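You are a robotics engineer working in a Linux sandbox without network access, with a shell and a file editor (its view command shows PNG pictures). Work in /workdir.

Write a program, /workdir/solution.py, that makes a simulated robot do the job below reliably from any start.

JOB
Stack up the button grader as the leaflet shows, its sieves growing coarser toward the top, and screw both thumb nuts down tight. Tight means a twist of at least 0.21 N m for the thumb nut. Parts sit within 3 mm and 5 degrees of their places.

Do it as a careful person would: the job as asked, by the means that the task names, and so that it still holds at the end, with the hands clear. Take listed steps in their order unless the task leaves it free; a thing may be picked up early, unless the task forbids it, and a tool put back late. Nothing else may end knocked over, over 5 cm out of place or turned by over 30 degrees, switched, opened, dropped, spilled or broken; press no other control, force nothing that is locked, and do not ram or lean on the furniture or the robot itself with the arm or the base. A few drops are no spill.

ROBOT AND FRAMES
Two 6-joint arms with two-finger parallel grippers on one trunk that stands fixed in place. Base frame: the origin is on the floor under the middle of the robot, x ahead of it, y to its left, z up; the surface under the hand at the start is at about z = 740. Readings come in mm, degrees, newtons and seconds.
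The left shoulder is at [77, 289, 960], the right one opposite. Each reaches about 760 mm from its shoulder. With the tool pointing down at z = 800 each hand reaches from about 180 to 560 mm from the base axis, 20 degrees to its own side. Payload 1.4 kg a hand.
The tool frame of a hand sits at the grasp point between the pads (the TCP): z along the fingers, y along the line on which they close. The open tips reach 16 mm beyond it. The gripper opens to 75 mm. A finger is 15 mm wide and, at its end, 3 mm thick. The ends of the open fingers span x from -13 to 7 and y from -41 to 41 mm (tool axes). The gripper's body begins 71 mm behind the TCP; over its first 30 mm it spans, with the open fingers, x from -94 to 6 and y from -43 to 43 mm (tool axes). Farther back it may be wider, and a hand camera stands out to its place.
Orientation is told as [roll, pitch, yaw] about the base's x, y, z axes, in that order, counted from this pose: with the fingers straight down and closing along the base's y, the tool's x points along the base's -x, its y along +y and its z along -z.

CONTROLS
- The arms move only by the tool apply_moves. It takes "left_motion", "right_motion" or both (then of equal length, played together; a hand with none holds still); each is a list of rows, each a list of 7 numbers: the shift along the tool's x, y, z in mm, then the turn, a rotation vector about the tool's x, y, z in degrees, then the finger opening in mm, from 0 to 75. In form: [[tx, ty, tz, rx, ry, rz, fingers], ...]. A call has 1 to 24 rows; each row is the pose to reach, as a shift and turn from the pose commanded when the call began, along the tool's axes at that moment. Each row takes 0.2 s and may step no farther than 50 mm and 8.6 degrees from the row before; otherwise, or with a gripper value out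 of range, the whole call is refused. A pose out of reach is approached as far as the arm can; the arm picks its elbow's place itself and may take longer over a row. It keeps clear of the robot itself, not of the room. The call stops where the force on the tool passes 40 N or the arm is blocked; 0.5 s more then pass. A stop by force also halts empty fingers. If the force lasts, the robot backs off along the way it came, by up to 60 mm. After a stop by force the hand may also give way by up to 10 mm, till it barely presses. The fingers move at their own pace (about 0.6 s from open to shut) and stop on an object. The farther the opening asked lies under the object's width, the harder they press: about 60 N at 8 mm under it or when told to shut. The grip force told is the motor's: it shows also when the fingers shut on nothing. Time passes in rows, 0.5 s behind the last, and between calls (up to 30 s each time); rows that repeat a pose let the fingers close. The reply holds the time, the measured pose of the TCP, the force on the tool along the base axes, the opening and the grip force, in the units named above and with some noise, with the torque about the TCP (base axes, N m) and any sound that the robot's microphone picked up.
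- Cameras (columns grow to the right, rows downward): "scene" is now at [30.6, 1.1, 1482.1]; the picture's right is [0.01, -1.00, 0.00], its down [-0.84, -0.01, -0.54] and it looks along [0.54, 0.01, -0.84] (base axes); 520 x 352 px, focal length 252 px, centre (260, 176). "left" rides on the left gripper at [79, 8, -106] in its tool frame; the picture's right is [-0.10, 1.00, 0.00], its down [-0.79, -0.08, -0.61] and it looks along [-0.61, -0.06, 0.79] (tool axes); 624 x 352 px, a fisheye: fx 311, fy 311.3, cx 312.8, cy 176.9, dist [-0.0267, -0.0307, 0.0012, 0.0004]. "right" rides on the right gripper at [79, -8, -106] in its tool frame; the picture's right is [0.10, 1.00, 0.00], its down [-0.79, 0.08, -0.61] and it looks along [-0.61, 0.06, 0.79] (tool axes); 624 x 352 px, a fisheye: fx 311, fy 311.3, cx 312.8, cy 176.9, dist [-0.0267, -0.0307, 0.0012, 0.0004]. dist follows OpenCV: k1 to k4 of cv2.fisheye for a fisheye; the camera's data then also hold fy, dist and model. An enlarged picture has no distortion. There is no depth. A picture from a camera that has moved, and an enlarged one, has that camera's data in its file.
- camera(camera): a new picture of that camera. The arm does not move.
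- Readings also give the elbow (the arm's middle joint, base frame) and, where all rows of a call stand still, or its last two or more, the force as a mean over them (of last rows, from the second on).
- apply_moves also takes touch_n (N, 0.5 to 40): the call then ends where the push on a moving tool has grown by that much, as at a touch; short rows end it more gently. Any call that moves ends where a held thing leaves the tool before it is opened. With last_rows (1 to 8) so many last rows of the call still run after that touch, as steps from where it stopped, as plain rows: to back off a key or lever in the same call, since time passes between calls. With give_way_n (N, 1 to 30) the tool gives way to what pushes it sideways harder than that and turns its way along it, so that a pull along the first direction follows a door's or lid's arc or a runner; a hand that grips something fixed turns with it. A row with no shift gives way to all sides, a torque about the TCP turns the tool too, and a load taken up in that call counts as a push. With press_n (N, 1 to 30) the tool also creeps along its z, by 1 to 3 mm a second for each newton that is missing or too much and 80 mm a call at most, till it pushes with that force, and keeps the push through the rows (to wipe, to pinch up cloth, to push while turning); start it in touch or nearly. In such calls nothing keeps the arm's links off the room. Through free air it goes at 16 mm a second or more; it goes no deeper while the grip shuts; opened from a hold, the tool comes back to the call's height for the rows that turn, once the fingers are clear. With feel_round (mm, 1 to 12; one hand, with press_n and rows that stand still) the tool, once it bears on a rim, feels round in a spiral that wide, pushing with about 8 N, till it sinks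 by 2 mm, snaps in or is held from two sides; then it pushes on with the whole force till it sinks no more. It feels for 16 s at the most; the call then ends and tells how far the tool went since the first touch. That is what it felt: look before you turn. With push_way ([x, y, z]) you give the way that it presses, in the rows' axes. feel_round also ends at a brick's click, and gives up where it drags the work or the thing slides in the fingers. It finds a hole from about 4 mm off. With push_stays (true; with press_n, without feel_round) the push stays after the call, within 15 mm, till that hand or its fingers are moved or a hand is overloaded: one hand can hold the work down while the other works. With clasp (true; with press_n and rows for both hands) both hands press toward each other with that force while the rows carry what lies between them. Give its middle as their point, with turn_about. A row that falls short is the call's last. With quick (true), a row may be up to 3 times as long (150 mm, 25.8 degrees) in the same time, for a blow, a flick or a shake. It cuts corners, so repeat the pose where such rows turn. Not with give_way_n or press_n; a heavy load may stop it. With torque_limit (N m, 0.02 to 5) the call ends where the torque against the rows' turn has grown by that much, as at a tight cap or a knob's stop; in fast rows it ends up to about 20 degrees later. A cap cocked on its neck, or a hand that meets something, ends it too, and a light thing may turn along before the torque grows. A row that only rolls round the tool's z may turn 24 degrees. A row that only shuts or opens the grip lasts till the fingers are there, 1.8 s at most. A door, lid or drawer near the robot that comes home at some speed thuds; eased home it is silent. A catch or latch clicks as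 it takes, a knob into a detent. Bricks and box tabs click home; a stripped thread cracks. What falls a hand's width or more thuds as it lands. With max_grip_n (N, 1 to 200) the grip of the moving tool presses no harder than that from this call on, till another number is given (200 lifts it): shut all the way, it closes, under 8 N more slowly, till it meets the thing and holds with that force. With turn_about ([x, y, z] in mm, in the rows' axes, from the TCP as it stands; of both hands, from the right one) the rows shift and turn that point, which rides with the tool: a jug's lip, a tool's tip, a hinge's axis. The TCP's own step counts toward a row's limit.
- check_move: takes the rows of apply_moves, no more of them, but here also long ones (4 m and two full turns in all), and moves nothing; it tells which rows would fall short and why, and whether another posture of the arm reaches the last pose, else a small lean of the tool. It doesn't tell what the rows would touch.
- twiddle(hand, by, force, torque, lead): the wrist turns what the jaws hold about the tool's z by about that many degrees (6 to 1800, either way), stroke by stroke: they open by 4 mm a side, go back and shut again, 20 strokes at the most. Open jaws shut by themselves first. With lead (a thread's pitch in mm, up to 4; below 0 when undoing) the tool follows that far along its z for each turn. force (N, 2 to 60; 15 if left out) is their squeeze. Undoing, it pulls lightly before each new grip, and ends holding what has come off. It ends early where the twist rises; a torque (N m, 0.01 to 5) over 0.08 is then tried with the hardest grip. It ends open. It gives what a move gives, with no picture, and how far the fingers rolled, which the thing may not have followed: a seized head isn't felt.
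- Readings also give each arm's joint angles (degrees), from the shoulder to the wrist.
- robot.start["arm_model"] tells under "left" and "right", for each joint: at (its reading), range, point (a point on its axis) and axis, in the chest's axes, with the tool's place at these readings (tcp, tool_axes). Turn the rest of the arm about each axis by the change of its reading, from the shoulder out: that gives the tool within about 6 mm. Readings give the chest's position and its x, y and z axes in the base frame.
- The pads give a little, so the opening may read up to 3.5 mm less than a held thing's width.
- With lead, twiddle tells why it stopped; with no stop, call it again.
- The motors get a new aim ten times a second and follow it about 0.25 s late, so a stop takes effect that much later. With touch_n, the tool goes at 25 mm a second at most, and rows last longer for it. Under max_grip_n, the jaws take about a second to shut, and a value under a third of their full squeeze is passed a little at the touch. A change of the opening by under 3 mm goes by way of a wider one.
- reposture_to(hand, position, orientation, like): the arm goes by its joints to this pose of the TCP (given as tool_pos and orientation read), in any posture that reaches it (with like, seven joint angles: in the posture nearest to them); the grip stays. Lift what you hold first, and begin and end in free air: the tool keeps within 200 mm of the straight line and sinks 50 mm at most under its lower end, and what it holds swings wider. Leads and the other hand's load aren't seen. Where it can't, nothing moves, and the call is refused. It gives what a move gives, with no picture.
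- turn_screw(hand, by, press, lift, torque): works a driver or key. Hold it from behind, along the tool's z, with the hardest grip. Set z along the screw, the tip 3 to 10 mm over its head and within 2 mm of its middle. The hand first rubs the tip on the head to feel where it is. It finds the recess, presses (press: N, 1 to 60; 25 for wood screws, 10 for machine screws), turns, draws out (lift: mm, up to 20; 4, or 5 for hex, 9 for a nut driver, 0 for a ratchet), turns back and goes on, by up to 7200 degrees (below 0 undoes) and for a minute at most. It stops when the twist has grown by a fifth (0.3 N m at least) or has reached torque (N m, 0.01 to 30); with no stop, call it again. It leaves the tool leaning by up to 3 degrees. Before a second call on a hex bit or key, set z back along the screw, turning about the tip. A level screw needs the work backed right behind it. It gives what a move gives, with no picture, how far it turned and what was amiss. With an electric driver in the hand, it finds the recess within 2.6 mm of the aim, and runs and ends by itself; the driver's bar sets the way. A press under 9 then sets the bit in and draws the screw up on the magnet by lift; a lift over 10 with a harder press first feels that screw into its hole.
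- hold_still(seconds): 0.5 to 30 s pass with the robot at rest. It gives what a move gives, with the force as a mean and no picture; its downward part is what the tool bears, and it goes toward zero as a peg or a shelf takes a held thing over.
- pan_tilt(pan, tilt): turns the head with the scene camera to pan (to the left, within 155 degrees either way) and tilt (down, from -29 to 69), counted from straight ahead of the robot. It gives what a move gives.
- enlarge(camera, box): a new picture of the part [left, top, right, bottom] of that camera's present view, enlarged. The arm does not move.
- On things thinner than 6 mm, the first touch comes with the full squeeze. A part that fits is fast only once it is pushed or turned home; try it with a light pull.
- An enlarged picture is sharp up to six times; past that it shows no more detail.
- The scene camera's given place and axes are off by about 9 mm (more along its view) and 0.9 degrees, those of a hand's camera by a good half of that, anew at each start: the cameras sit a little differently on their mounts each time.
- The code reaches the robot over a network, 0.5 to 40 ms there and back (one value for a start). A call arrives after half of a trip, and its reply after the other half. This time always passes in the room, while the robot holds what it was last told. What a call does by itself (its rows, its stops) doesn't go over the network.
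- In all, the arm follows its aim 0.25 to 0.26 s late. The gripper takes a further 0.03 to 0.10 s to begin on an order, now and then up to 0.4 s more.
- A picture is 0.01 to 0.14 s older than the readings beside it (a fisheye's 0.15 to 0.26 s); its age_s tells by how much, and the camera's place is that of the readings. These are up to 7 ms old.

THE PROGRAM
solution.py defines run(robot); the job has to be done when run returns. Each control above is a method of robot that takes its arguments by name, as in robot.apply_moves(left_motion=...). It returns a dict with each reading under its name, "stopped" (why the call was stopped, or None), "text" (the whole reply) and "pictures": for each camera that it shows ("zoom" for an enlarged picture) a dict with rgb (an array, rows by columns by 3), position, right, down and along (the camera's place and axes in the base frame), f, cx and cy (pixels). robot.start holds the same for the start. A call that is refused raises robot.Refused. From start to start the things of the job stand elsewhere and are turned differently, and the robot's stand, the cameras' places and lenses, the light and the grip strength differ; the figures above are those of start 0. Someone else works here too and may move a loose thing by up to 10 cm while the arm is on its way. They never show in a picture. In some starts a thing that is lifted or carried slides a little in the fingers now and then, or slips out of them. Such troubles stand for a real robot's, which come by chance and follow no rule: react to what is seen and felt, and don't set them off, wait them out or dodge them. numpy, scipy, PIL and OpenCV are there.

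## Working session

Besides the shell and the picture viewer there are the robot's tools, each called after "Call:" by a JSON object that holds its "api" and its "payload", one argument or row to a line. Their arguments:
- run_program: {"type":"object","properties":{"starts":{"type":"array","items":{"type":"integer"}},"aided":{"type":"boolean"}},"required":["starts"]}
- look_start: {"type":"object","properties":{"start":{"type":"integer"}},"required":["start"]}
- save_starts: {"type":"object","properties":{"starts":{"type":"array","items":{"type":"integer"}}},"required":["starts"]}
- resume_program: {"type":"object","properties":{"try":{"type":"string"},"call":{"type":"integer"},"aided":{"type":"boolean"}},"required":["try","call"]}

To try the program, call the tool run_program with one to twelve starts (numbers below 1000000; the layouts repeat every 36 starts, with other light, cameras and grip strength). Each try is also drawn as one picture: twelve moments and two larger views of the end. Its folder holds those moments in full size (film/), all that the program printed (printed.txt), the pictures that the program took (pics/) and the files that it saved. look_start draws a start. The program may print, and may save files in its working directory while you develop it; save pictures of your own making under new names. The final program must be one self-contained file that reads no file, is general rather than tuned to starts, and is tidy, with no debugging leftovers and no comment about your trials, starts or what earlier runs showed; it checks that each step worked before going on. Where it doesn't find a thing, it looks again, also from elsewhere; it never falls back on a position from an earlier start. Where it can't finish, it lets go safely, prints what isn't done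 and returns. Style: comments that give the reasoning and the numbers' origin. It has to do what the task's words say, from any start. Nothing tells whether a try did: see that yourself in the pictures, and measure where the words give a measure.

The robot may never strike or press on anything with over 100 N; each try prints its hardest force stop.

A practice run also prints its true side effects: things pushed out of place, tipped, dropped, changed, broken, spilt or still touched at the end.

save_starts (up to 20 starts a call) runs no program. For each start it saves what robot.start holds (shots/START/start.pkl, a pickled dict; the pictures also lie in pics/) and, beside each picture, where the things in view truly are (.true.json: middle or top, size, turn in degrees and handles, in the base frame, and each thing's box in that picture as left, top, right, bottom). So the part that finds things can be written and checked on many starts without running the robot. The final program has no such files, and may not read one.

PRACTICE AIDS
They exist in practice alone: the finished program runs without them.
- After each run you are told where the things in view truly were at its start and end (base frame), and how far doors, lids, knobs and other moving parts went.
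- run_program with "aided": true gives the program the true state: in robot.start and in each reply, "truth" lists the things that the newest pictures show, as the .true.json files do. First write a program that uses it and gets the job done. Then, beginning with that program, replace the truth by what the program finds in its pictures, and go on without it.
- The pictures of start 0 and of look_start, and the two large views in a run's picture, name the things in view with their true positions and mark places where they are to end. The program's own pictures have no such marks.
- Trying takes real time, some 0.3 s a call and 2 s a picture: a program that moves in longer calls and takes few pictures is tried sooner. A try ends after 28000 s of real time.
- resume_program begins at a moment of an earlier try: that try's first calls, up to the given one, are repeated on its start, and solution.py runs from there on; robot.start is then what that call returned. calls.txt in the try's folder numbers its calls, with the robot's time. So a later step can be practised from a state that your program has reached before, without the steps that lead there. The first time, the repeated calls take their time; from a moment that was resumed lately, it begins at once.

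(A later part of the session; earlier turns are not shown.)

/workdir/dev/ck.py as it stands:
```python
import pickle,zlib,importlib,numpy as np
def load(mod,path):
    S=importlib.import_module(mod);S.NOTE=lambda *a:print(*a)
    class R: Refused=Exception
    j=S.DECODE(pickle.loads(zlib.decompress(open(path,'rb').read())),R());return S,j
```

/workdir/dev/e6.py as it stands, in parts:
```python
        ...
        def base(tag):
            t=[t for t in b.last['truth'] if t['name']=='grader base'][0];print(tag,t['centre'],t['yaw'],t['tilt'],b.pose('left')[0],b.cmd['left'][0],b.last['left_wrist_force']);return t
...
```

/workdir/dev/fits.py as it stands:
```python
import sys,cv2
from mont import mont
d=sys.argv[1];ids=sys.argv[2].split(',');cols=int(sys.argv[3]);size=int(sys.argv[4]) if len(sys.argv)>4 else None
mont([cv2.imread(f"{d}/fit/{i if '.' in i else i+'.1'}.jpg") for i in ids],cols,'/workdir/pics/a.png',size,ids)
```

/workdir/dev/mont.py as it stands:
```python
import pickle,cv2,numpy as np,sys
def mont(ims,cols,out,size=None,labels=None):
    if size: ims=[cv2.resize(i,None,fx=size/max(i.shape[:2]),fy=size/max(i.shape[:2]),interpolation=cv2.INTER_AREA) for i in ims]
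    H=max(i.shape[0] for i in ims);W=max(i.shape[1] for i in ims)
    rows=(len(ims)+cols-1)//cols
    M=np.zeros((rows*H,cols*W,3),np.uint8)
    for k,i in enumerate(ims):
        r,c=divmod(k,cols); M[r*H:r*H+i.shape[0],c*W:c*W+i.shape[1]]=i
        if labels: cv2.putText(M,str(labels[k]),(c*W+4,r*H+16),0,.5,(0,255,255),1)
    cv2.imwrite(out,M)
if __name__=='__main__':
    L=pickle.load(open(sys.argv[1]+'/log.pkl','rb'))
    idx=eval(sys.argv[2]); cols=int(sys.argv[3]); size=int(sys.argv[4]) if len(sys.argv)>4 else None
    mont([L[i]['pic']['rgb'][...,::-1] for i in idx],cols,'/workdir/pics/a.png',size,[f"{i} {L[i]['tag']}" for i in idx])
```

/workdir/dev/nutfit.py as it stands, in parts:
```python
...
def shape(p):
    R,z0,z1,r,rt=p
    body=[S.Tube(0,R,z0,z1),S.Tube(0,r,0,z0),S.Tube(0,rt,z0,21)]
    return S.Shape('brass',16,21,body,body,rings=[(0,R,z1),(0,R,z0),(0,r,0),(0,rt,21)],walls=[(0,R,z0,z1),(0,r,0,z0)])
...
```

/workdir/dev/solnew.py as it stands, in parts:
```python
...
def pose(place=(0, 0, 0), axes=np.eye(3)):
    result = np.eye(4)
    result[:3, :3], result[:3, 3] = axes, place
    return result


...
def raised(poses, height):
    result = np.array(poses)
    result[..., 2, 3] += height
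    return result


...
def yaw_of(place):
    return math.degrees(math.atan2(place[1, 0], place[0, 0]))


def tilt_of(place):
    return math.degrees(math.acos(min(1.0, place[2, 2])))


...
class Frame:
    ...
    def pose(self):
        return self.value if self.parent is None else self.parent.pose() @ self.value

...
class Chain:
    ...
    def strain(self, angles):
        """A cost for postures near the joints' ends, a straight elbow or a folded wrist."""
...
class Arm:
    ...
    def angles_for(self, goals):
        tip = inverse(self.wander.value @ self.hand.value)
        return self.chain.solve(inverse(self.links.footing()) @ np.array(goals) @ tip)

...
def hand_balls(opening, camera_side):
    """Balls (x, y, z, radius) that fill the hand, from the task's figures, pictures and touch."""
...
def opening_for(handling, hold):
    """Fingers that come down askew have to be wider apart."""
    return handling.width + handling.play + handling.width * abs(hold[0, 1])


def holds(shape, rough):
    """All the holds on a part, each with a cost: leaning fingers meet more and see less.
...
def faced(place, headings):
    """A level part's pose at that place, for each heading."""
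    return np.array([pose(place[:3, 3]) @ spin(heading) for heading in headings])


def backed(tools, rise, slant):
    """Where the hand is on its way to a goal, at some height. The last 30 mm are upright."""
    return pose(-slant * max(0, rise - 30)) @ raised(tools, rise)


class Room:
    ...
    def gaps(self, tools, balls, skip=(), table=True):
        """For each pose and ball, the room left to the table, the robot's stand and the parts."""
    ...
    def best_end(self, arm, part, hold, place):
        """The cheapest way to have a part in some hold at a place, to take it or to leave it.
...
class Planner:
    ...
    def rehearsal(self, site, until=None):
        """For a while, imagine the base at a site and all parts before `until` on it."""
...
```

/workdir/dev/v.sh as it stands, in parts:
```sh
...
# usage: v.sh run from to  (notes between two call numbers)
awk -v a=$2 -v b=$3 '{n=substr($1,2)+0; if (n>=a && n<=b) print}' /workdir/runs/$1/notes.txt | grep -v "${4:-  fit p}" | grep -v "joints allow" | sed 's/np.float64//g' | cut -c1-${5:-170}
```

Call:
{"api": "run_program", "payload": {
  "starts": [113,116,119,121,123,124,126,109],
  "aided": true
}}

```text
start 113: the program ran to its end; ended at 1918 s after 1153 calls; force stops 0; side effects: none; picture: runs/031_start113/film.png
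truly, at the start (base frame, mm): grader base middle [477.0, 118.0, 828.0], turned -97.0 degrees; catch pan middle [273.0, -113.0, 755.0], turned -153.0 degrees; pink sieve middle [584.0, 307.0, 755.0], turned 148.0 degrees; teal sieve middle [424.0, -86.0, 755.0], turned -86.0 degrees; orange sieve middle [254.0, 270.0, 755.0], turned -86.0 degrees; purple sieve middle [581.0, -136.0, 755.0], turned 8.0 degrees; grader lid middle [390.0, 314.0, 757.0], turned -102.0 degrees; clamp bar middle [606.0, 94.0, 746.0], turned -96.0 degrees; collar middle [266.0, 181.0, 745.0], turned 64.0 degrees; collar middle [260.0, 78.0, 745.0], turned 6.0 degrees; thumb nut middle [345.0, 220.0, 750.0], turned 20.0 degrees; thumb nut middle [265.0, -11.0, 750.0], turned 21.0 degrees; teal box left front ear middle [304.0, -221.0, 741.0], turned to -0.0 degrees (shut 90.0, open 0.0); teal box left side middle [393.0, -221.0, 741.0], turned to 0.0 degrees (shut 90.0, open 0.0); teal box left back ear middle [479.0, -221.0, 741.0], turned to 0.0 degrees (shut 90.0, open 0.0); teal box wall top middle [281.0, -350.0, 741.0], turned to -0.0 degrees (shut 90.0, open 0.0)
truly, at the end (base frame, mm): grader base middle [477.0, 119.0, 828.0], turned -97.0 degrees; catch pan middle [477.0, 118.0, 770.0], turned -49.0 degrees; pink sieve middle [478.0, 118.0, 794.0], turned 66.0 degrees; teal sieve middle [478.0, 119.0, 818.0], turned -96.0 degrees; orange sieve middle [477.0, 119.0, 842.0], turned 151.0 degrees; purple sieve middle [476.0, 119.0, 866.0], turned 39.0 degrees; grader lid middle [476.0, 119.0, 892.0], turned -125.0 degrees; clamp bar middle [477.0, 119.0, 891.0], turned -97.0 degrees; collar middle [485.0, 185.0, 902.0], turned -180.0 degrees; collar middle [468.0, 52.0,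 902.0], turned 12.0 degrees; thumb nut middle [485.0, 185.0, 917.0], turned -85.0 degrees; thumb nut middle [469.0, 52.0, 918.0], turned -119.0 degrees; teal box right front ear middle [304.0, -479.0, 741.0], turned to -0.0 degrees (shut 90.0, open 0.0); orange button case middle [285.0, -585.0, 750.0], turned -86.0 degrees; blue t-shirt middle [349.0, 560.0, 762.0], its own corners (two of the hem, then the upper outer ends) [[323.0, 576.0, 741.0], [366.0, 528.0, 776.0], [363.0, 480.0, 773.0], [313.0, 661.0, 746.0]], the middle of its top edge [452.0, 498.0, 744.0], 25% lying open; teal box inner wall middle [255.0, -350.0, 741.0], turned to -0.0 degrees (shut 90.0, open 0.0)
truly, parts that move: teal box left front ear turns from 90 (shut) to 0 (open) degrees: -0 at the start, -0 to -0 on the way, -0 at the end; teal box left side turns from 90 (shut) to 0 (open) degrees: 0 at the start, 0 to 0 on the way, 0 at the end; teal box left back ear turns from 90 (shut) to 0 (open) degrees: 0 at the start, 0 to 0 on the way, 0 at the end; teal box wall top turns from 90 (shut) to 0 (open) degrees: -0 at the start, -0 to -0 on the way, -0 at the end; teal box right front ear turns from 90 (shut) to 0 (open) degrees: -0 at the start, -0 to -0 on the way, -0 at the end; teal box inner wall turns from 90 (shut) to 0 (open) degrees: -0 at the start, -0 to -0 on the way, -0 at the end; teal box front wall turns from 90 (shut) to 0 (open) degrees: -0 at the start, -0 to -0 on the way, -0 at the end; teal box left lid wing turns from 90 (shut) to 0 (open) degrees: 0 at the start, 0 to 0 on the way, 0 at the end
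Mishap: the left arm fell short of a pose.
The grader is stacked up and tight.

start 116: the program ran to its end; ended at 1867 s after 1090 calls; force stops 1, the hardest at 40 N; side effects: none; picture: runs/031_start116/film.png
truly, at the start (base frame, mm): grader base middle [526.0, 106.0, 828.0], turned -17.0 degrees; catch pan middle [337.0, -100.0, 755.0], turned 90.0 degrees; pink sieve middle [615.0, 283.0, 755.0], turned 27.0 degrees; teal sieve middle [473.0, -160.0, 755.0], turned -106.0 degrees; orange sieve middle [308.0, 266.0, 755.0], turned 88.0 degrees; purple sieve middle [623.0, -126.0, 755.0], turned 101.0 degrees; grader lid middle [450.0, 258.0, 757.0], turned -174.0 degrees; clamp bar middle [374.0, 92.0, 746.0], turned -79.0 degrees; collar middle [481.0, -24.0, 745.0], turned 135.0 degrees; collar middle [619.0, -14.0, 745.0], turned -40.0 degrees; thumb nut middle [274.0, -14.0, 750.0], turned -106.0 degrees; thumb nut middle [305.0, 169.0, 750.0], turned 4.0 degrees; teal box left front ear middle [354.0, -271.0, 741.0], turned to -0.0 degrees (shut 90.0, open 0.0); teal box left side middle [443.0, -271.0, 741.0], turned to 0.0 degrees (shut 90.0, open 0.0); blue t-shirt middle [399.0, 510.0, 762.0], its own corners (two of the hem, then the upper outer ends) [[373.0, 526.0, 741.0], [416.0, 478.0, 776.0], [413.0, 430.0, 773.0], [363.0, 611.0, 746.0]], the middle of its top edge [502.0, 448.0, 744.0], 25% lying open; teal box left back ear middle [529.0, -271.0, 741.0], turned to 0.0 degrees (shut 90.0, open 0.0)
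truly, at the end (base frame, mm): grader base middle [526.0, 107.0, 828.0], turned -17.0 degrees; catch pan middle [525.0, 107.0, 770.0], turned 128.0 degrees; pink sieve middle [525.0, 107.0, 794.0], turned -24.0 degrees; teal sieve middle [525.0, 106.0, 818.0], turned -113.0 degrees; orange sieve middle [526.0, 106.0, 842.0], turned 115.0 degrees; purple sieve middle [526.0, 105.0, 866.0], turned 128.0 degrees; grader lid middle [527.0, 105.0, 892.0], turned 170.0 degrees; clamp bar middle [526.0, 106.0, 893.0], turned -17.0 degrees; collar middle [589.0, 87.0, 907.0], turned -76.0 degrees; thumb nut middle [415.0, -5.0, 750.0], turned -138.0 degrees; thumb nut middle [462.0, 127.0, 917.0], turned 178.0 degrees; teal box inner wall middle [305.0, -400.0, 741.0], turned to -0.0 degrees (shut 90.0, open 0.0); teal box wall top middle [331.0, -400.0, 741.0], turned to -0.0 degrees (shut 90.0, open 0.0); teal box right front ear middle [354.0, -529.0, 741.0], turned to -0.0 degrees (shut 90.0, open 0.0); blue t-shirt middle [399.0, 510.0, 762.0], its own corners (two of the hem, then the upper outer ends) [[373.0, 526.0, 741.0], [416.0, 478.0, 776.0], [413.0, 430.0, 773.0], [363.0, 611.0, 746.0]], the middle of its top edge [502.0, 448.0, 744.0], 25% lying open; teal box front wall middle [356.0, -400.0, 741.0], turned to -0.0 degrees (shut 90.0, open 0.0)
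truly, parts that move: teal box left front ear turns from 90 (shut) to 0 (open) degrees: -0 at the start, -0 to -0 on the way, -0 at the end; teal box left side turns from 90 (shut) to 0 (open) degrees: 0 at the start, 0 to 0 on the way, 0 at the end; teal box left back ear turns from 90 (shut) to 0 (open) degrees: 0 at the start, 0 to 0 on the way, 0 at the end; teal box inner wall turns from 90 (shut) to 0 (open) degrees: -0 at the start, -0 to -0 on the way, -0 at the end; teal box wall top turns from 90 (shut) to 0 (open) degrees: -0 at the start, -0 to -0 on the way, -0 at the end; teal box right front ear turns from 90 (shut) to 0 (open) degrees: -0 at the start, -0 to -0 on the way, -0 at the end; teal box front wall turns from 90 (shut) to 0 (open) degrees: -0 at the start, -0 to -0 on the way, -0 at the end; teal box left lid wing turns from 90 (shut) to 0 (open) degrees: 0 at the start, 0 to 0 on the way, 0 at the end
Mishap: the left arm stopped: stopped in row 1 (left hand): the force on the tool passed its limit at 40 N (the readings are from after the stop); the commanded pose is now the measured one.
Mishap: the thumb nut is not where it was seen.
Mishap: the left arm stopped: stopped in row 10 (left hand): the arm was blocked (forearm on something outside); the commanded pose is now the measured one.
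Mishap: the left arm stopped: stopped in row 3 (left hand): the arm was blocked; the commanded pose is now the measured one.
Mishap: the left arm stopped: stopped in row 9 (left hand): the arm was blocked (forearm on something outside); the commanded pose is now the measured one.
Mishap: the base is not where it was seen.
Mishap: the base is not where it was seen.
Giving up: the same step has failed seven times.
Not done: the thumb nut is not in place; a thumb nut is not tight; a thumb nut is not tight.

start 119: the program ran to its end; ended at 2007 s after 1252 calls; force stops 0; side effects: none; picture: runs/031_start119/film.png
truly, at the start (base frame, mm): grader base middle [561.0, -66.0, 828.0], turned -75.0 degrees; catch pan middle [304.0, -221.0, 755.0], turned 84.0 degrees; pink sieve middle [605.0, 113.0, 755.0], turned -108.0 degrees; teal sieve middle [465.0, -296.0, 755.0], turned -107.0 degrees; orange sieve middle [317.0, 136.0, 755.0], turned -9.0 degrees; purple sieve middle [608.0, -248.0, 755.0], turned -166.0 degrees; grader lid middle [468.0, 112.0, 757.0], turned -82.0 degrees; clamp bar middle [398.0, -107.0, 746.0], turned 93.0 degrees; collar middle [454.0, -33.0, 745.0], turned -16.0 degrees; collar middle [298.0, -332.0, 745.0], turned 119.0 degrees; thumb nut middle [339.0, 41.0, 750.0], turned 48.0 degrees; thumb nut middle [276.0, -42.0, 750.0], turned 71.0 degrees; blue t-shirt middle [399.0, 360.0, 762.0], its own corners (two of the hem, then the upper outer ends) [[373.0, 376.0, 741.0], [416.0, 328.0, 776.0], [413.0, 280.0, 773.0], [363.0, 461.0, 746.0]], the middle of its top edge [502.0, 298.0, 744.0], 25% lying open; teal box left front ear middle [354.0, -421.0, 741.0], turned to -0.0 degrees (shut 90.0, open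 0.0); folded pink t-shirt middle [641.0, 406.0, 770.0], turned -89.0 degrees; folded pink t-shirt middle [637.0, 399.0, 750.0], turned -91.0 degrees
truly, at the end (base frame, mm): grader base middle [542.0, -63.0, 828.0], turned -62.0 degrees; catch pan middle [542.0, -63.0, 770.0], turned 11.0 degrees; pink sieve middle [542.0, -62.0, 794.0], turned -115.0 degrees; teal sieve middle [542.0, -62.0, 818.0], turned -118.0 degrees; orange sieve middle [542.0, -61.0, 842.0], turned -64.0 degrees; purple sieve middle [542.0, -62.0, 866.0], turned -171.0 degrees; grader lid middle [541.0, -63.0, 892.0], turned -88.0 degrees; clamp bar middle [541.0, -63.0, 891.0], turned 119.0 degrees; collar middle [573.0, -121.0, 902.0], turned -39.0 degrees; collar middle [509.0, -5.0, 902.0], turned -175.0 degrees; thumb nut middle [510.0, -4.0, 917.0], turned 49.0 degrees; thumb nut middle [574.0, -122.0, 917.0], turned -152.0 degrees; teal box inner wall middle [305.0, -550.0, 741.0], turned to -0.0 degrees (shut 90.0, open 0.0); teal box wall top middle [331.0, -550.0, 741.0], turned to -0.0 degrees (shut 90.0, open 0.0); teal box left front ear middle [354.0, -421.0, 741.0], turned to -0.0 degrees (shut 90.0, open 0.0); teal box front wall middle [356.0, -550.0, 741.0], turned to -0.0 degrees (shut 90.0, open 0.0)
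truly, parts that move: teal box left front ear turns from 90 (shut) to 0 (open) degrees: -0 at the start, -0 to -0 on the way, -0 at the end; teal box left side turns from 90 (shut) to 0 (open) degrees: 0 at the start, 0 to 0 on the way, 0 at the end; teal box left back ear turns from 90 (shut) to 0 (open) degrees: 0 at the start, 0 to 0 on the way, 0 at the end; teal box inner wall turns from 90 (shut) to 0 (open) degrees: -0 at the start, -0 to -0 on the way, -0 at the end; teal box wall top turns from 90 (shut) to 0 (open) degrees: -0 at the start, -0 to -0 on the way, -0 at the end; teal box front wall turns from 90 (shut) to 0 (open) degrees: -0 at the start, -0 to -0 on the way, -0 at the end; teal box left lid wing turns from 90 (shut) to 0 (open) degrees: 0 at the start, 0 to 0 on the way, 0 at the end; teal box lid turns from 90 (shut) to 0 (open) degrees: -0 at the start, -0 to -0 on the way, -0 at the end
Mishap: the base is not where it was seen.
Mishap: the base is not where it was seen.
Mishap: the base is not where it was seen.
Mishap: the collar cannot be seated as it is held.
The grader is stacked up and tight.

start 121: the program ran to its end; ended at 2165 s after 1298 calls; force stops 0; side effects: none; picture: runs/031_start121/film.png
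truly, at the start (base frame, mm): grader base middle [636.0, 7.0, 828.0], turned 57.0 degrees; catch pan middle [367.0, -206.0, 755.0], turned -90.0 degrees; pink sieve middle [688.0, 219.0, 755.0], turned -103.0 degrees; teal sieve middle [520.0, -160.0, 755.0], turned -90.0 degrees; orange sieve middle [371.0, 179.0, 755.0], turned -88.0 degrees; purple sieve middle [655.0, -192.0, 755.0], turned 116.0 degrees; grader lid middle [512.0, 204.0, 757.0], turned -96.0 degrees; clamp bar middle [463.0, 44.0, 746.0], turned -90.0 degrees; collar middle [346.0, 51.0, 745.0], turned 2.0 degrees; collar middle [322.0, -73.0, 745.0], turned -94.0 degrees; thumb nut middle [398.0, 88.0, 750.0], turned 103.0 degrees; thumb nut middle [383.0, -67.0, 750.0], turned -57.0 degrees; teal box left front ear middle [404.0, -321.0, 741.0], turned to -0.0 degrees (shut 90.0, open 0.0); teal box left side middle [493.0, -321.0, 741.0], turned to 0.0 degrees (shut 90.0, open 0.0); teal box inner wall middle [355.0, -450.0, 741.0], turned to -0.0 degrees (shut 90.0, open 0.0); teal box wall top middle [381.0, -450.0, 741.0], turned to -0.0 degrees (shut 90.0, open 0.0)
truly, at the end (base frame, mm): grader base middle [606.0, 7.0, 828.0], turned 61.0 degrees; catch pan middle [605.0, 7.0, 770.0], turned -24.0 degrees; pink sieve middle [605.0, 7.0, 794.0], turned -107.0 degrees; teal sieve middle [605.0, 7.0, 818.0], turned -55.0 degrees; orange sieve middle [606.0, 7.0, 842.0], turned -56.0 degrees; purple sieve middle [606.0, 6.0, 866.0], turned 140.0 degrees; grader lid middle [606.0, 7.0, 892.0], turned -117.0 degrees; clamp bar middle [605.0, 7.0, 891.0], turned -119.0 degrees; collar middle [573.0, -51.0, 902.0], turned -97.0 degrees; collar middle [637.0, 66.0, 902.0], turned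 174.0 degrees; thumb nut middle [573.0, -52.0, 918.0], turned 162.0 degrees; thumb nut middle [638.0, 66.0, 918.0], turned -92.0 degrees; teal box inner wall middle [355.0, -450.0, 741.0], turned to -0.0 degrees (shut 90.0, open 0.0); teal box wall top middle [381.0, -450.0, 741.0], turned to -0.0 degrees (shut 90.0, open 0.0); teal box front wall middle [406.0, -450.0, 741.0], turned to -0.0 degrees (shut 90.0, open 0.0); blue t-shirt middle [449.0, 460.0, 762.0], its own corners (two of the hem, then the upper outer ends) [[423.0, 476.0, 741.0], [466.0, 428.0, 776.0], [463.0, 380.0, 773.0], [413.0, 561.0, 746.0]], the middle of its top edge [552.0, 398.0, 744.0], 25% lying open
truly, parts that move: teal box left front ear turns from 90 (shut) to 0 (open) degrees: -0 at the start, -0 to -0 on the way, -0 at the end; teal box left side turns from 90 (shut) to 0 (open) degrees: 0 at the start, 0 to 0 on the way, 0 at the end; teal box inner wall turns from 90 (shut) to 0 (open) degrees: -0 at the start, -0 to -0 on the way, -0 at the end; teal box wall top turns from 90 (shut) to 0 (open) degrees: -0 at the start, -0 to -0 on the way, -0 at the end; teal box front wall turns from 90 (shut) to 0 (open) degrees: -0 at the start, -0 to -0 on the way, -0 at the end; teal box right front ear turns from 90 (shut) to 0 (open) degrees: -0 at the start, -0 to -0 on the way, -0 at the end; teal box left back ear turns from 90 (shut) to 0 (open) degrees: 0 at the start, 0 to 0 on the way, 0 at the end; teal box left lid wing turns from 90 (shut) to 0 (open) degrees: 0 at the start, 0 to 0 on the way, 0 at the end
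Mishap: the base is not where it was seen.
The grader is stacked up and tight.

start 123: the program ran to its end; ended at 1734 s after 1085 calls; force stops 0; side effects: none; picture: runs/031_start123/film.png
truly, at the start (base frame, mm): grader base middle [589.0, 57.0, 828.0], turned 54.0 degrees; catch pan middle [372.0, -141.0, 755.0], turned -162.0 degrees; pink sieve middle [659.0, 256.0, 755.0], turned -70.0 degrees; teal sieve middle [528.0, -116.0, 755.0], turned -94.0 degrees; orange sieve middle [381.0, 262.0, 755.0], turned -95.0 degrees; purple sieve middle [662.0, -172.0, 755.0], turned -69.0 degrees; grader lid middle [528.0, 254.0, 757.0], turned -90.0 degrees; clamp bar middle [445.0, 75.0, 746.0], turned -90.0 degrees; collar middle [332.0, 20.0, 745.0], turned -75.0 degrees; collar middle [392.0, 113.0, 745.0], turned 142.0 degrees; thumb nut middle [344.0, 171.0, 750.0], turned 137.0 degrees; thumb nut middle [385.0, -6.0, 750.0], turned 138.0 degrees; teal box inner wall middle [355.0, -400.0, 741.0], turned to -0.0 degrees (shut 90.0, open 0.0); teal box wall top middle [381.0, -400.0, 741.0], turned to -0.0 degrees (shut 90.0, open 0.0); teal box front wall middle [406.0, -400.0, 741.0], turned to -0.0 degrees (shut 90.0, open 0.0); teal box right front ear middle [404.0, -529.0, 741.0], turned to -0.0 degrees (shut 90.0, open 0.0)
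truly, at the end (base frame, mm): grader base middle [588.0, 58.0, 828.0], turned 54.0 degrees; catch pan middle [589.0, 57.0, 770.0], turned -100.0 degrees; pink sieve middle [589.0, 57.0, 794.0], turned -53.0 degrees; teal sieve middle [588.0, 58.0, 818.0], turned -70.0 degrees; orange sieve middle [588.0, 59.0, 842.0], turned -80.0 degrees; purple sieve middle [588.0, 59.0, 866.0], turned -50.0 degrees; grader lid middle [588.0, 59.0, 892.0], turned -114.0 degrees; clamp bar middle [588.0, 57.0, 891.0], turned -126.0 degrees; collar middle [627.0, 112.0, 902.0], turned 129.0 degrees; collar middle [549.0, 3.0, 902.0], turned -14.0 degrees; thumb nut middle [549.0, 3.0, 917.0], turned 71.0 degrees; thumb nut middle [627.0, 112.0, 918.0], turned 116.0 degrees; teal box inner wall middle [355.0, -400.0, 741.0], turned to -0.0 degrees (shut 90.0, open 0.0); teal box wall top middle [381.0, -400.0, 741.0], turned to -0.0 degrees (shut 90.0, open 0.0); teal box right front ear middle [404.0, -529.0, 741.0], turned to -0.0 degrees (shut 90.0, open 0.0); teal box front wall middle [406.0, -400.0, 741.0], turned to -0.0 degrees (shut 90.0, open 0.0)
truly, parts that move: teal box inner wall turns from 90 (shut) to 0 (open) degrees: -0 at the start, -0 to -0 on the way, -0 at the end; teal box wall top turns from 90 (shut) to 0 (open) degrees: -0 at the start, -0 to -0 on the way, -0 at the end; teal box front wall turns from 90 (shut) to 0 (open) degrees: -0 at the start, -0 to -0 on the way, -0 at the end; teal box right front ear turns from 90 (shut) to 0 (open) degrees: -0 at the start, -0 to -0 on the way, -0 at the end; teal box left front ear turns from 90 (shut) to 0 (open) degrees: -0 at the start, -0 to -0 on the way, -0 at the end; teal box left side turns from 90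 (shut) to 0 (open) degrees: 0 at the start, 0 to 0 on the way, 0 at the end; teal box left back ear turns from 90 (shut) to 0 (open) degrees: 0 at the start, 0 to 0 on the way, 0 at the end; teal box left lid wing turns from 90 (shut) to 0 (open) degrees: 0 at the start, 0 to 0 on the way, 0 at the end
The grader is stacked up and tight.

start 124: the program ran to its end; ended at 1776 s after 1083 calls; force stops 0; side effects: none; picture: runs/031_start124/film.png
truly, at the start (base frame, mm): grader base middle [532.0, 110.0, 828.0], turned -177.0 degrees; catch pan middle [326.0, -106.0, 755.0], turned -97.0 degrees; pink sieve middle [615.0, 270.0, 755.0], turned -83.0 degrees; teal sieve middle [486.0, -91.0, 755.0], turned -91.0 degrees; orange sieve middle [340.0, 231.0, 755.0], turned -88.0 degrees; purple sieve middle [608.0, -104.0, 755.0], turned 96.0 degrees; grader lid middle [457.0, 270.0, 757.0], turned -89.0 degrees; clamp bar middle [392.0, 75.0, 746.0], turned -87.0 degrees; collar middle [651.0, 53.0, 745.0], turned -95.0 degrees; collar middle [321.0, -204.0, 745.0], turned 35.0 degrees; thumb nut middle [299.0, -7.0, 750.0], turned -133.0 degrees; thumb nut middle [409.0, -201.0, 750.0], turned -53.0 degrees; teal box left front ear middle [354.0, -271.0, 741.0], turned to -0.0 degrees (shut 90.0, open 0.0); teal box left side middle [443.0, -271.0, 741.0], turned to 0.0 degrees (shut 90.0, open 0.0); teal box left back ear middle [529.0, -271.0, 741.0], turned to 0.0 degrees (shut 90.0, open 0.0); teal box inner wall middle [305.0, -400.0, 741.0], turned to -0.0 degrees (shut 90.0, open 0.0)
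truly, at the end (base frame, mm): grader base middle [533.0, 111.0, 828.0], turned -177.0 degrees; catch pan middle [533.0, 111.0, 770.0], turned -65.0 degrees; pink sieve middle [533.0, 111.0, 794.0], turned -97.0 degrees; teal sieve middle [533.0, 112.0, 818.0], turned -82.0 degrees; orange sieve middle [532.0, 112.0, 842.0], turned -69.0 degrees; purple sieve middle [532.0, 112.0, 866.0], turned 114.0 degrees; grader lid middle [531.0, 111.0, 892.0], turned -98.0 degrees; clamp bar middle [533.0, 111.0, 891.0], turned 3.0 degrees; collar middle [466.0, 107.0, 902.0], turned -179.0 degrees; collar middle [599.0, 115.0, 902.0], turned 63.0 degrees; thumb nut middle [600.0, 115.0, 918.0], turned -110.0 degrees; thumb nut middle [466.0, 107.0, 917.0], turned -68.0 degrees; teal box inner wall middle [305.0, -400.0, 741.0], turned to -0.0 degrees (shut 90.0, open 0.0); teal box wall top middle [331.0, -400.0, 741.0], turned to -0.0 degrees (shut 90.0, open 0.0); teal box front wall middle [356.0, -400.0, 741.0], turned to -0.0 degrees (shut 90.0, open 0.0); teal box right front ear middle [354.0, -529.0, 741.0], turned to -0.0 degrees (shut 90.0, open 0.0)
truly, parts that move: teal box left front ear turns from 90 (shut) to 0 (open) degrees: -0 at the start, -0 to -0 on the way, -0 at the end; teal box left side turns from 90 (shut) to 0 (open) degrees: 0 at the start, 0 to 0 on the way, 0 at the end; teal box left back ear turns from 90 (shut) to 0 (open) degrees: 0 at the start, 0 to 0 on the way, 0 at the end; teal box inner wall turns from 90 (shut) to 0 (open) degrees: -0 at the start, -0 to -0 on the way, -0 at the end; teal box wall top turns from 90 (shut) to 0 (open) degrees: -0 at the start, -0 to -0 on the way, -0 at the end; teal box right front ear turns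 from 90 (shut) to 0 (open) degrees: -0 at the start, -0 to -0 on the way, -0 at the end; teal box front wall turns from 90 (shut) to 0 (open) degrees: -0 at the start, -0 to -0 on the way, -0 at the end; teal box left lid wing turns from 90 (shut) to 0 (open) degrees: 0 at the start, 0 to 0 on the way, 0 at the end
The grader is stacked up and tight.

start 126: the program ran to its end; ended at 2004 s after 1202 calls; force stops 0; side effects: none; picture: runs/031_start126/film.png
truly, at the start (base frame, mm): grader base middle [530.0, -22.0, 828.0], turned -94.0 degrees; catch pan middle [337.0, -225.0, 755.0], turned 66.0 degrees; pink sieve middle [611.0, 165.0, 755.0], turned -165.0 degrees; teal sieve middle [470.0, -210.0, 755.0], turned -90.0 degrees; orange sieve middle [329.0, 201.0, 755.0], turned 94.0 degrees; purple sieve middle [613.0, -238.0, 755.0], turned -41.0 degrees; grader lid middle [470.0, 160.0, 757.0], turned -90.0 degrees; clamp bar middle [426.0, -37.0, 746.0], turned -83.0 degrees; collar middle [315.0, 113.0, 745.0], turned 114.0 degrees; collar middle [343.0, -29.0, 745.0], turned -132.0 degrees; thumb nut middle [274.0, -65.0, 750.0], turned -44.0 degrees; thumb nut middle [381.0, 106.0, 750.0], turned 142.0 degrees; blue t-shirt middle [399.0, 411.0, 762.0], its own corners (two of the hem, then the upper outer ends) [[372.0, 426.0, 741.0], [416.0, 378.0, 776.0], [413.0, 330.0, 773.0], [363.0, 511.0, 746.0]], the middle of its top edge [502.0, 348.0, 744.0], 25% lying open; teal box left front ear middle [354.0, -371.0, 741.0], turned to -0.0 degrees (shut 90.0, open 0.0); teal box left side middle [443.0, -371.0, 741.0], turned to 0.0 degrees (shut 90.0, open 0.0); teal box left back ear middle [529.0, -371.0, 741.0],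 turned to 0.0 degrees (shut 90.0, open 0.0)
truly, at the end (base frame, mm): grader base middle [538.0, -17.0, 828.0], turned -100.0 degrees; catch pan middle [539.0, -18.0, 770.0], turned 68.0 degrees; pink sieve middle [539.0, -17.0, 794.0], turned 140.0 degrees; teal sieve middle [539.0, -16.0, 818.0], turned -49.0 degrees; orange sieve middle [540.0, -16.0, 842.0], turned 73.0 degrees; purple sieve middle [540.0, -17.0, 866.0], turned -6.0 degrees; grader lid middle [539.0, -17.0, 892.0], turned -114.0 degrees; clamp bar middle [539.0, -17.0, 891.0], turned -100.0 degrees; collar middle [527.0, -83.0, 902.0], turned -169.0 degrees; collar middle [551.0, 48.0, 902.0], turned 102.0 degrees; thumb nut middle [550.0, 49.0, 918.0], turned -6.0 degrees; thumb nut middle [526.0, -83.0, 917.0], turned 94.0 degrees; teal box inner wall middle [305.0, -500.0, 741.0], turned to -0.0 degrees (shut 90.0, open 0.0); teal box wall top middle [331.0, -500.0, 741.0], turned to -0.0 degrees (shut 90.0, open 0.0); teal box front wall middle [357.0, -500.0, 741.0], turned to -0.0 degrees (shut 90.0, open 0.0); blue t-shirt middle [399.0, 411.0, 762.0], its own corners (two of the hem, then the upper outer ends) [[373.0, 426.0, 741.0], [416.0, 378.0, 776.0], [413.0, 330.0, 773.0], [363.0, 511.0, 746.0]], the middle of its top edge [502.0, 348.0, 744.0], 25% lying open
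truly, parts that move: teal box left front ear turns from 90 (shut) to 0 (open) degrees: -0 at the start, -0 to -0 on the way, -0 at the end; teal box left side turns from 90 (shut) to 0 (open) degrees: 0 at the start, 0 to 0 on the way, 0 at the end; teal box left back ear turns from 90 (shut) to 0 (open) degrees: 0 at the start, 0 to 0 on the way, 0 at the end; teal box inner wall turns from 90 (shut) to 0 (open) degrees: -0 at the start, -0 to -0 on the way, -0 at the end; teal box wall top turns from 90 (shut) to 0 (open) degrees: -0 at the start, -0 to -0 on the way, -0 at the end; teal box front wall turns from 90 (shut) to 0 (open) degrees: -0 at the start, -0 to -0 on the way, -0 at the end; teal box left lid wing turns from 90 (shut) to 0 (open) degrees: 0 at the start, 0 to 0 on the way, 0 at the end
Mishap: the collar is not where it was seen.
Mishap: the base is not where it was seen.
Mishap: the thumb nut cannot be seated as it is held.
The grader is stacked up and tight.

start 109: the program ran to its end; ended at 474 s after 281 calls; force stops 0; side effects: none; picture: runs/031_start109/film.png
truly, at the start (base frame, mm): grader base middle [532.0, -98.0, 828.0], turned 140.0 degrees; catch pan middle [346.0, -291.0, 755.0], turned -175.0 degrees; pink sieve middle [635.0, 102.0, 755.0], turned -90.0 degrees; teal sieve middle [477.0, -307.0, 755.0], turned -90.0 degrees; orange sieve middle [316.0, 118.0, 755.0], turned -157.0 degrees; purple sieve middle [633.0, -292.0, 755.0], turned -50.0 degrees; grader lid middle [469.0, 133.0, 757.0], turned -65.0 degrees; clamp bar middle [386.0, -82.0, 746.0], turned -96.0 degrees; collar middle [470.0, 28.0, 745.0], turned 91.0 degrees; collar middle [253.0, -186.0, 745.0], turned 146.0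 degrees; thumb nut middle [320.0, -50.0, 750.0], turned -73.0 degrees; thumb nut middle [316.0, -115.0, 750.0], turned -121.0 degrees; teal box left front ear middle [354.0, -421.0, 741.0], turned to -0.0 degrees (shut 90.0, open 0.0); teal box left side middle [443.0, -421.0, 741.0], turned to 0.0 degrees (shut 90.0, open 0.0); teal box inner wall middle [305.0, -550.0, 741.0], turned to -0.0 degrees (shut 90.0, open 0.0); teal box left back ear middle [529.0, -421.0, 741.0], turned to 0.0 degrees (shut 90.0, open 0.0)
truly, at the end (base frame, mm): grader base middle [532.0, -98.0, 828.0], turned 140.0 degrees; catch pan middle [531.0, -98.0, 770.0], turned 152.0 degrees; pink sieve middle [532.0, -97.0, 794.0], turned -143.0 degrees; teal sieve middle [532.0, -97.0, 818.0], turned -93.0 degrees; orange sieve middle [533.0, -98.0, 842.0], turned 153.0 degrees; purple sieve middle [533.0, -98.0, 866.0], turned -27.0 degrees; grader lid middle [533.0, -98.0, 892.0], turned -81.0 degrees; clamp bar middle [386.0, -82.0, 746.0], turned -96.0 degrees; collar middle [470.0, 28.0, 745.0], turned 91.0 degrees; collar middle [253.0, -186.0, 745.0], turned 146.0 degrees; thumb nut middle [320.0, -50.0, 750.0], turned -73.0 degrees; thumb nut middle [316.0, -115.0, 750.0], turned -121.0 degrees; teal box inner wall middle [305.0, -550.0, 741.0], turned to -0.0 degrees (shut 90.0, open 0.0); teal box wall top middle [331.0, -550.0, 741.0], turned to -0.0 degrees (shut 90.0, open 0.0); teal box left front ear middle [354.0, -421.0, 741.0], turned to -0.0 degrees (shut 90.0, open 0.0); teal box front wall middle [357.0, -550.0, 741.0], turned to -0.0 degrees (shut 90.0, open 0.0)
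truly, parts that move: teal box left front ear turns from 90 (shut) to 0 (open) degrees: -0 at the start, -0 to -0 on the way, -0 at the end; teal box left side turns from 90 (shut) to 0 (open) degrees: 0 at the start, 0 to 0 on the way, 0 at the end; teal box inner wall turns from 90 (shut) to 0 (open) degrees: -0 at the start, -0 to -0 on the way, -0 at the end; teal box left back ear turns from 90 (shut) to 0 (open) degrees: 0 at the start, 0 to 0 on the way, 0 at the end; teal box wall top turns from 90 (shut) to 0 (open) degrees: -0 at the start, -0 to -0 on the way, -0 at the end; teal box front wall turns from 90 (shut) to 0 (open) degrees: -0 at the start, -0 to -0 on the way, -0 at the end; teal box left lid wing turns from 90 (shut) to 0 (open) degrees: 0 at the start, 0 to 0 on the way, 0 at the end; teal box lid turns from 90 (shut) to 0 (open) degrees: -0 at the start, -0 to -0 on the way, -0 at the end
Mishap: no hand can bring the clamp bar to its seat.
Mishap: no hand can bring the clamp bar to its seat.
Mishap: no hand can bring the clamp bar to its seat.
Mishap: no hand can bring the clamp bar to its seat.
Mishap: no hand can bring the clamp bar to its seat.
Mishap: no hand can bring the clamp bar to its seat.
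Mishap: no hand can bring the clamp bar to its seat.
Giving up: the same step has failed seven times.
Not done: the clamp bar is not in place; the collar is not in place; the collar is not in place; the thumb nut is not in place; the thumb nut is not in place; a thumb nut is not tight; a thumb nut is not tight.
```

```bash
cd /workdir; grep -n "hardship\|drag\|rehearsed\|relay\|PICK\|TROUBLE" runs/031_start109/notes.txt | sed 's/np.float64//g' | cut -c1-150 | head -50; ls runs | grep -E "start(1|37|73|109)$"; grep -h "hardship\|rehearsed clamp\|PICK clamp\|relay" runs/02[78]_start{1,37,73}/notes.txt 2>/dev/null | sed 's/np.float64//g'| cut -c1-150
```

```text
57:[51 72s] hardship 1.73
58:[51 72s] rehearsed catch pan 1.03
59:[51 72s] rehearsed pink sieve 2.16
60:[51 72s] rehearsed teal sieve 0.62
61:[51 72s] rehearsed orange sieve 0.54
62:[51 72s] rehearsed purple sieve 0.65
63:[51 72s] rehearsed lid 0.77
64:[51 72s] rehearsed clamp bar inf
65:[51 72s] relay clamp bar inf inf 12 None
66:[51 72s] rehearsed collar 0.74
67:[51 72s] rehearsed collar 0.59
68:[51 72s] rehearsed thumb nut 0.46
69:[51 72s] rehearsed thumb nut 0.44
71:[51 72s] PICK catch pan 1.03 right 28 ((8.0), 60, array([ 0.,  0., -0.]))
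131:[83 144s] PICK pink sieve 2.16 left 50 ((-8.0), 60, array([ 0., -0., -0.]))
211:[126 214s] PICK teal sieve 0.62 right 28 ((-8.0), 60, array([ 0., -0., -0.]))
264:[162 274s] PICK orange sieve 0.54 right 28 ((48.0), 60, array([ 0.,  0., -0.]))
307:[194 317s] PICK purple sieve 0.66 right 28 ((-24.0), 60, array([ 0.,  0., -0.]))
361:[229 363s] PICK lid 0.79 right 35 ((48.0), 60, array([ 0.,  0., -0.]))
408:[262 404s] relay clamp bar inf inf 30 None
409:[262 404s] TROUBLE no hand can bring the clamp bar to its seat
411:[262 404s] relay clamp bar inf inf 30 None
412:[262 404s] TROUBLE no hand can bring the clamp bar to its seat
420:[273 442s] relay clamp bar inf inf 30 None
421:[273 442s] TROUBLE no hand can bring the clamp bar to its seat
423:[273 442s] relay clamp bar inf inf 30 None
424:[273 442s] TROUBLE no hand can bring the clamp bar to its seat
426:[273 442s] relay clamp bar inf inf 30 None
427:[273 442s] TROUBLE no hand can bring the clamp bar to its seat
435:[281 442s] relay clamp bar inf inf 30 None
436:[281 442s] TROUBLE no hand can bring the clamp bar to its seat
438:[281 442s] relay clamp bar inf inf 30 None
439:[281 442s] TROUBLE no hand can bring the clamp bar to its seat
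009_start1
010_start1
011_start1
023_start1
028_start73
029_start73
031_start109
[51 74s] hardship 1.72
[51 74s] rehearsed clamp bar 1.75
[281 436s] PICK clamp bar 1.75 left 46 ((-96.4520158240289), (200.0231478069918), array([ 0., -0., -0.]))
[444 691s] relay thumb nut 0.43 0.41 1 (array([400.,  12.]), 0.0)
[511 797s] relay thumb nut 1.17 0.63 1 (array([400., -12.]), 0.0)
```

View /workdir/runs/031_start109/film.png

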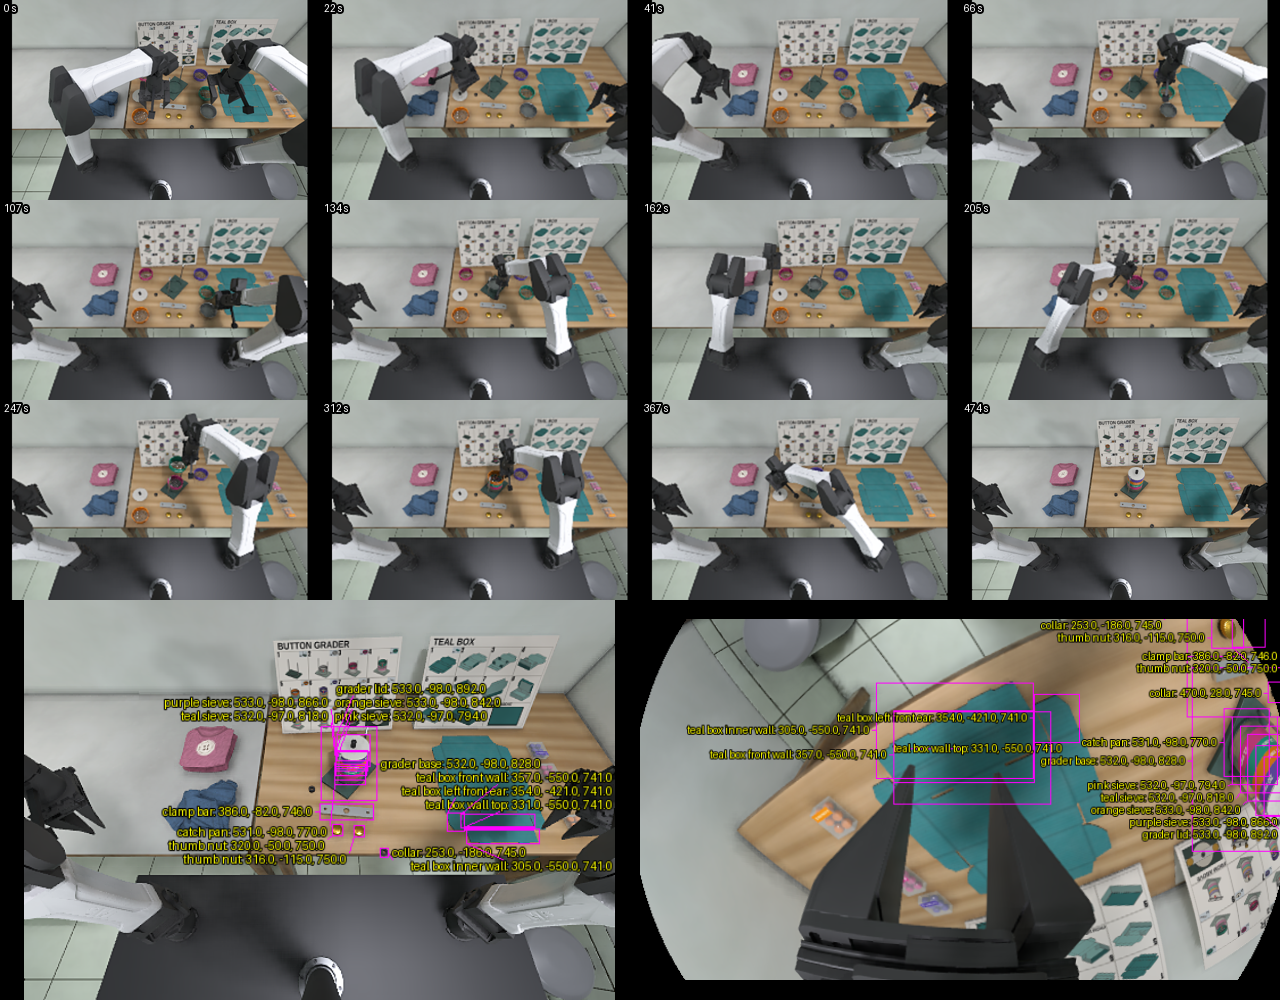

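```bash
cd /workdir/dev; ls ../runs/031_start109/ck_*; cat > t_bar.py <<'EOF'
import sys,numpy as np
from ck import load
S,j=load(sys.argv[1],sys.argv[2])
bar=j.stack[6];R=j.room
print(bar.pose()[:3,3],S.yaw_of(bar.pose()),j.base.pose()[:3,3],S.yaw_of(j.base.pose()))
with j.planner.rehearsal(j.base.pose(),bar):
  for arm in j.arms:
    for cost,hold in S.holds(bar.shape,True):
        a=R.best_end(arm,bar,hold,bar.pose());b=R.best_end(arm,bar,hold,j.base.pose()@S.pose([0,0,bar.level]))
        out=''
        for h in (0,180):
            tools=S.faced(bar.pose(),[S.yaw_of(bar.pose())+h])@hold
            ang=arm.angles_for(tools);st=arm.chain.strain(ang)[0]
            if np.isfinite(ang).all():
                balls=S.hand_balls(S.opening_for(bar.shape.handling,hold),arm.side)
                col=np.array([S.backed(tools,l,0) for l in np.linspace(0,200,18)])
                g=R.gaps(col,balls[S.TIPS:]);k=np.unravel_index(g.argmin(),g.shape)
                top=[round(float(arm.chain.strain(arm.angles_for(S.raised(tools,z)))[0]),1) for z in (60,200)]
                out+=f' | h{h} st{st:.1f} top{top} body {g.min():.0f} ball{balls[S.TIPS+k[2]]} tips {R.gaps(col,balls[:S.TIPS],[bar],False).min():.0f}'
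        print(arm.name,round(cost,1),round(S.tilt_of(hold@S.pose(axes=S.DOWN))),'pick %.1f seat %.1f'%(a.cost,b.cost),out)
EOF
cat src/*.py harness.py > solnew.py; python3 t_bar.py solnew ../runs/031_start109/ck_262.bin | cut -c1-220
```

```text
../runs/031_start109/ck_126.bin
../runs/031_start109/ck_162.bin
../runs/031_start109/ck_194.bin
../runs/031_start109/ck_229.bin
../runs/031_start109/ck_262.bin
../runs/031_start109/ck_273.bin
../runs/031_start109/ck_281.bin
../runs/031_start109/ck_51.bin
../runs/031_start109/ck_83.bin
[ 752.26 -433.36  739.97] 90.43198157256896 [543.56 -98.61 740.09] -39.72342834133133
left 0.0 0 pick inf seat inf 
left 0.0 10 pick inf seat inf 
left 0.2 20 pick inf seat inf 
left 0.4 28 pick inf seat inf 
left 0.6 35 pick inf seat inf 
left 0.8 41 pick inf seat 0.4 
left 1.0 46 pick inf seat 0.0 
left 1.2 50 pick inf seat 0.0 
left 3.5 41 pick inf seat 0.8 
left 3.5 48 pick inf seat 0.1 
left 3.5 41 pick inf seat 0.7 
left 3.5 48 pick inf seat 0.1 
left 4.6 41 pick inf seat inf 
left 4.6 48 pick inf seat 0.2 
left 4.6 41 pick inf seat inf 
left 4.6 48 pick inf seat 0.2 
left 5.8 41 pick inf seat inf 
left 5.8 48 pick inf seat 0.6 
left 5.8 41 pick inf seat inf 
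left 5.8 48 pick inf seat 0.6 
right 0.0 0 pick inf seat inf 
right 0.0 10 pick inf seat inf 
right 0.2 20 pick inf seat inf 
right 0.4 28 pick inf seat inf 
right 0.6 35 pick inf seat inf 
right 0.8 41 pick inf seat 1.2 
right 1.0 46 pick inf seat 1.1 
right 1.2 50 pick inf seat 1.3 
right 3.5 41 pick inf seat 0.5 
right 3.5 48 pick inf seat 0.8 
right 3.5 41 pick inf seat inf 
right 3.5 48 pick inf seat inf 
right 4.6 41 pick inf seat 0.3 
right 4.6 48 pick inf seat 0.6 
right 4.6 41 pick inf seat inf 
right 4.6 48 pick inf seat inf 
right 5.8 41 pick inf seat 0.3 
right 5.8 48 pick inf seat 0.5 
right 5.8 41 pick inf seat inf 
right 5.8 48 pick inf seat inf 
```

```bash
cd /workdir/dev; head -30 ../runs/031_start109/notes.txt | cut -c1-200; python3 fits.py ../runs/031_start109 10.1 1 700
```

```text
[11 4s]   fit p8.1 scene f=1347 lid=0.90
[11 4s] settle lid {0: 0.9}
[12 4s]   fit p9.1 scene f=699 base=0.97
[12 4s] settle base {0: 0.97}
[13 4s]   fit p10.1 scene f=1347 clam=0.50
[13 4s] settle clamp bar {0: 0.5}
[14 4s]   fit p11.1 scene f=1347 catc=0.96
[14 4s] settle catch pan {0: 0.96}
[15 4s]   fit p12.1 scene f=1347 pink=0.87
[15 4s] settle pink sieve {0: 0.87}
[16 4s]   fit p13.1 scene f=1347 teal=0.88
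[16 4s] settle teal sieve {0: 0.88}
[17 4s]   fit p14.1 scene f=1347 oran=0.85
[17 4s] settle orange sieve {0: 0.85}
[18 4s]   fit p15.1 scene f=1347 purp=0.85
[18 4s] settle purple sieve {0: 0.85}
[19 4s]   fit p16.1 scene f=1347 thum=0.72
[19 4s] settle thumb nut {0: 0.75}
[20 4s]   fit p17.1 scene f=1349 thum=0.68
[20 4s] settle thumb nut {0: 0.73}
[21 4s]   fit p18.1 scene f=1349 coll=0.97
[21 4s] settle collar {0: 0.9}
[22 4s]   fit p19.1 scene f=1347 coll=0.70
[22 4s] settle collar {0: 0.73}
[22 4s] search: missing []
[22 4s]   err base(12.5,-1.4,-0.5) catc(11.1,-1.1,0.5) pink(12.9,-1.6,0.5) teal(12.1,-1.7,0.5) oran(12.7,-1.5,0.5) purp(12.4,-2.2,0.5) lid(13.1,-1.1,0.5) clam(378.3,-358.9,-0.0) coll(12.1,-1.1,0.0) co
[26 18s]   fit p20.1 left f=485 hand=1.00
[26 18s]   fit p20.2 left f=485 base=0.48
[26 18s]   fit p20.3 left f=485 base=0.17
[26 18s]   fit p20.4 left f=485 base=0.55
```

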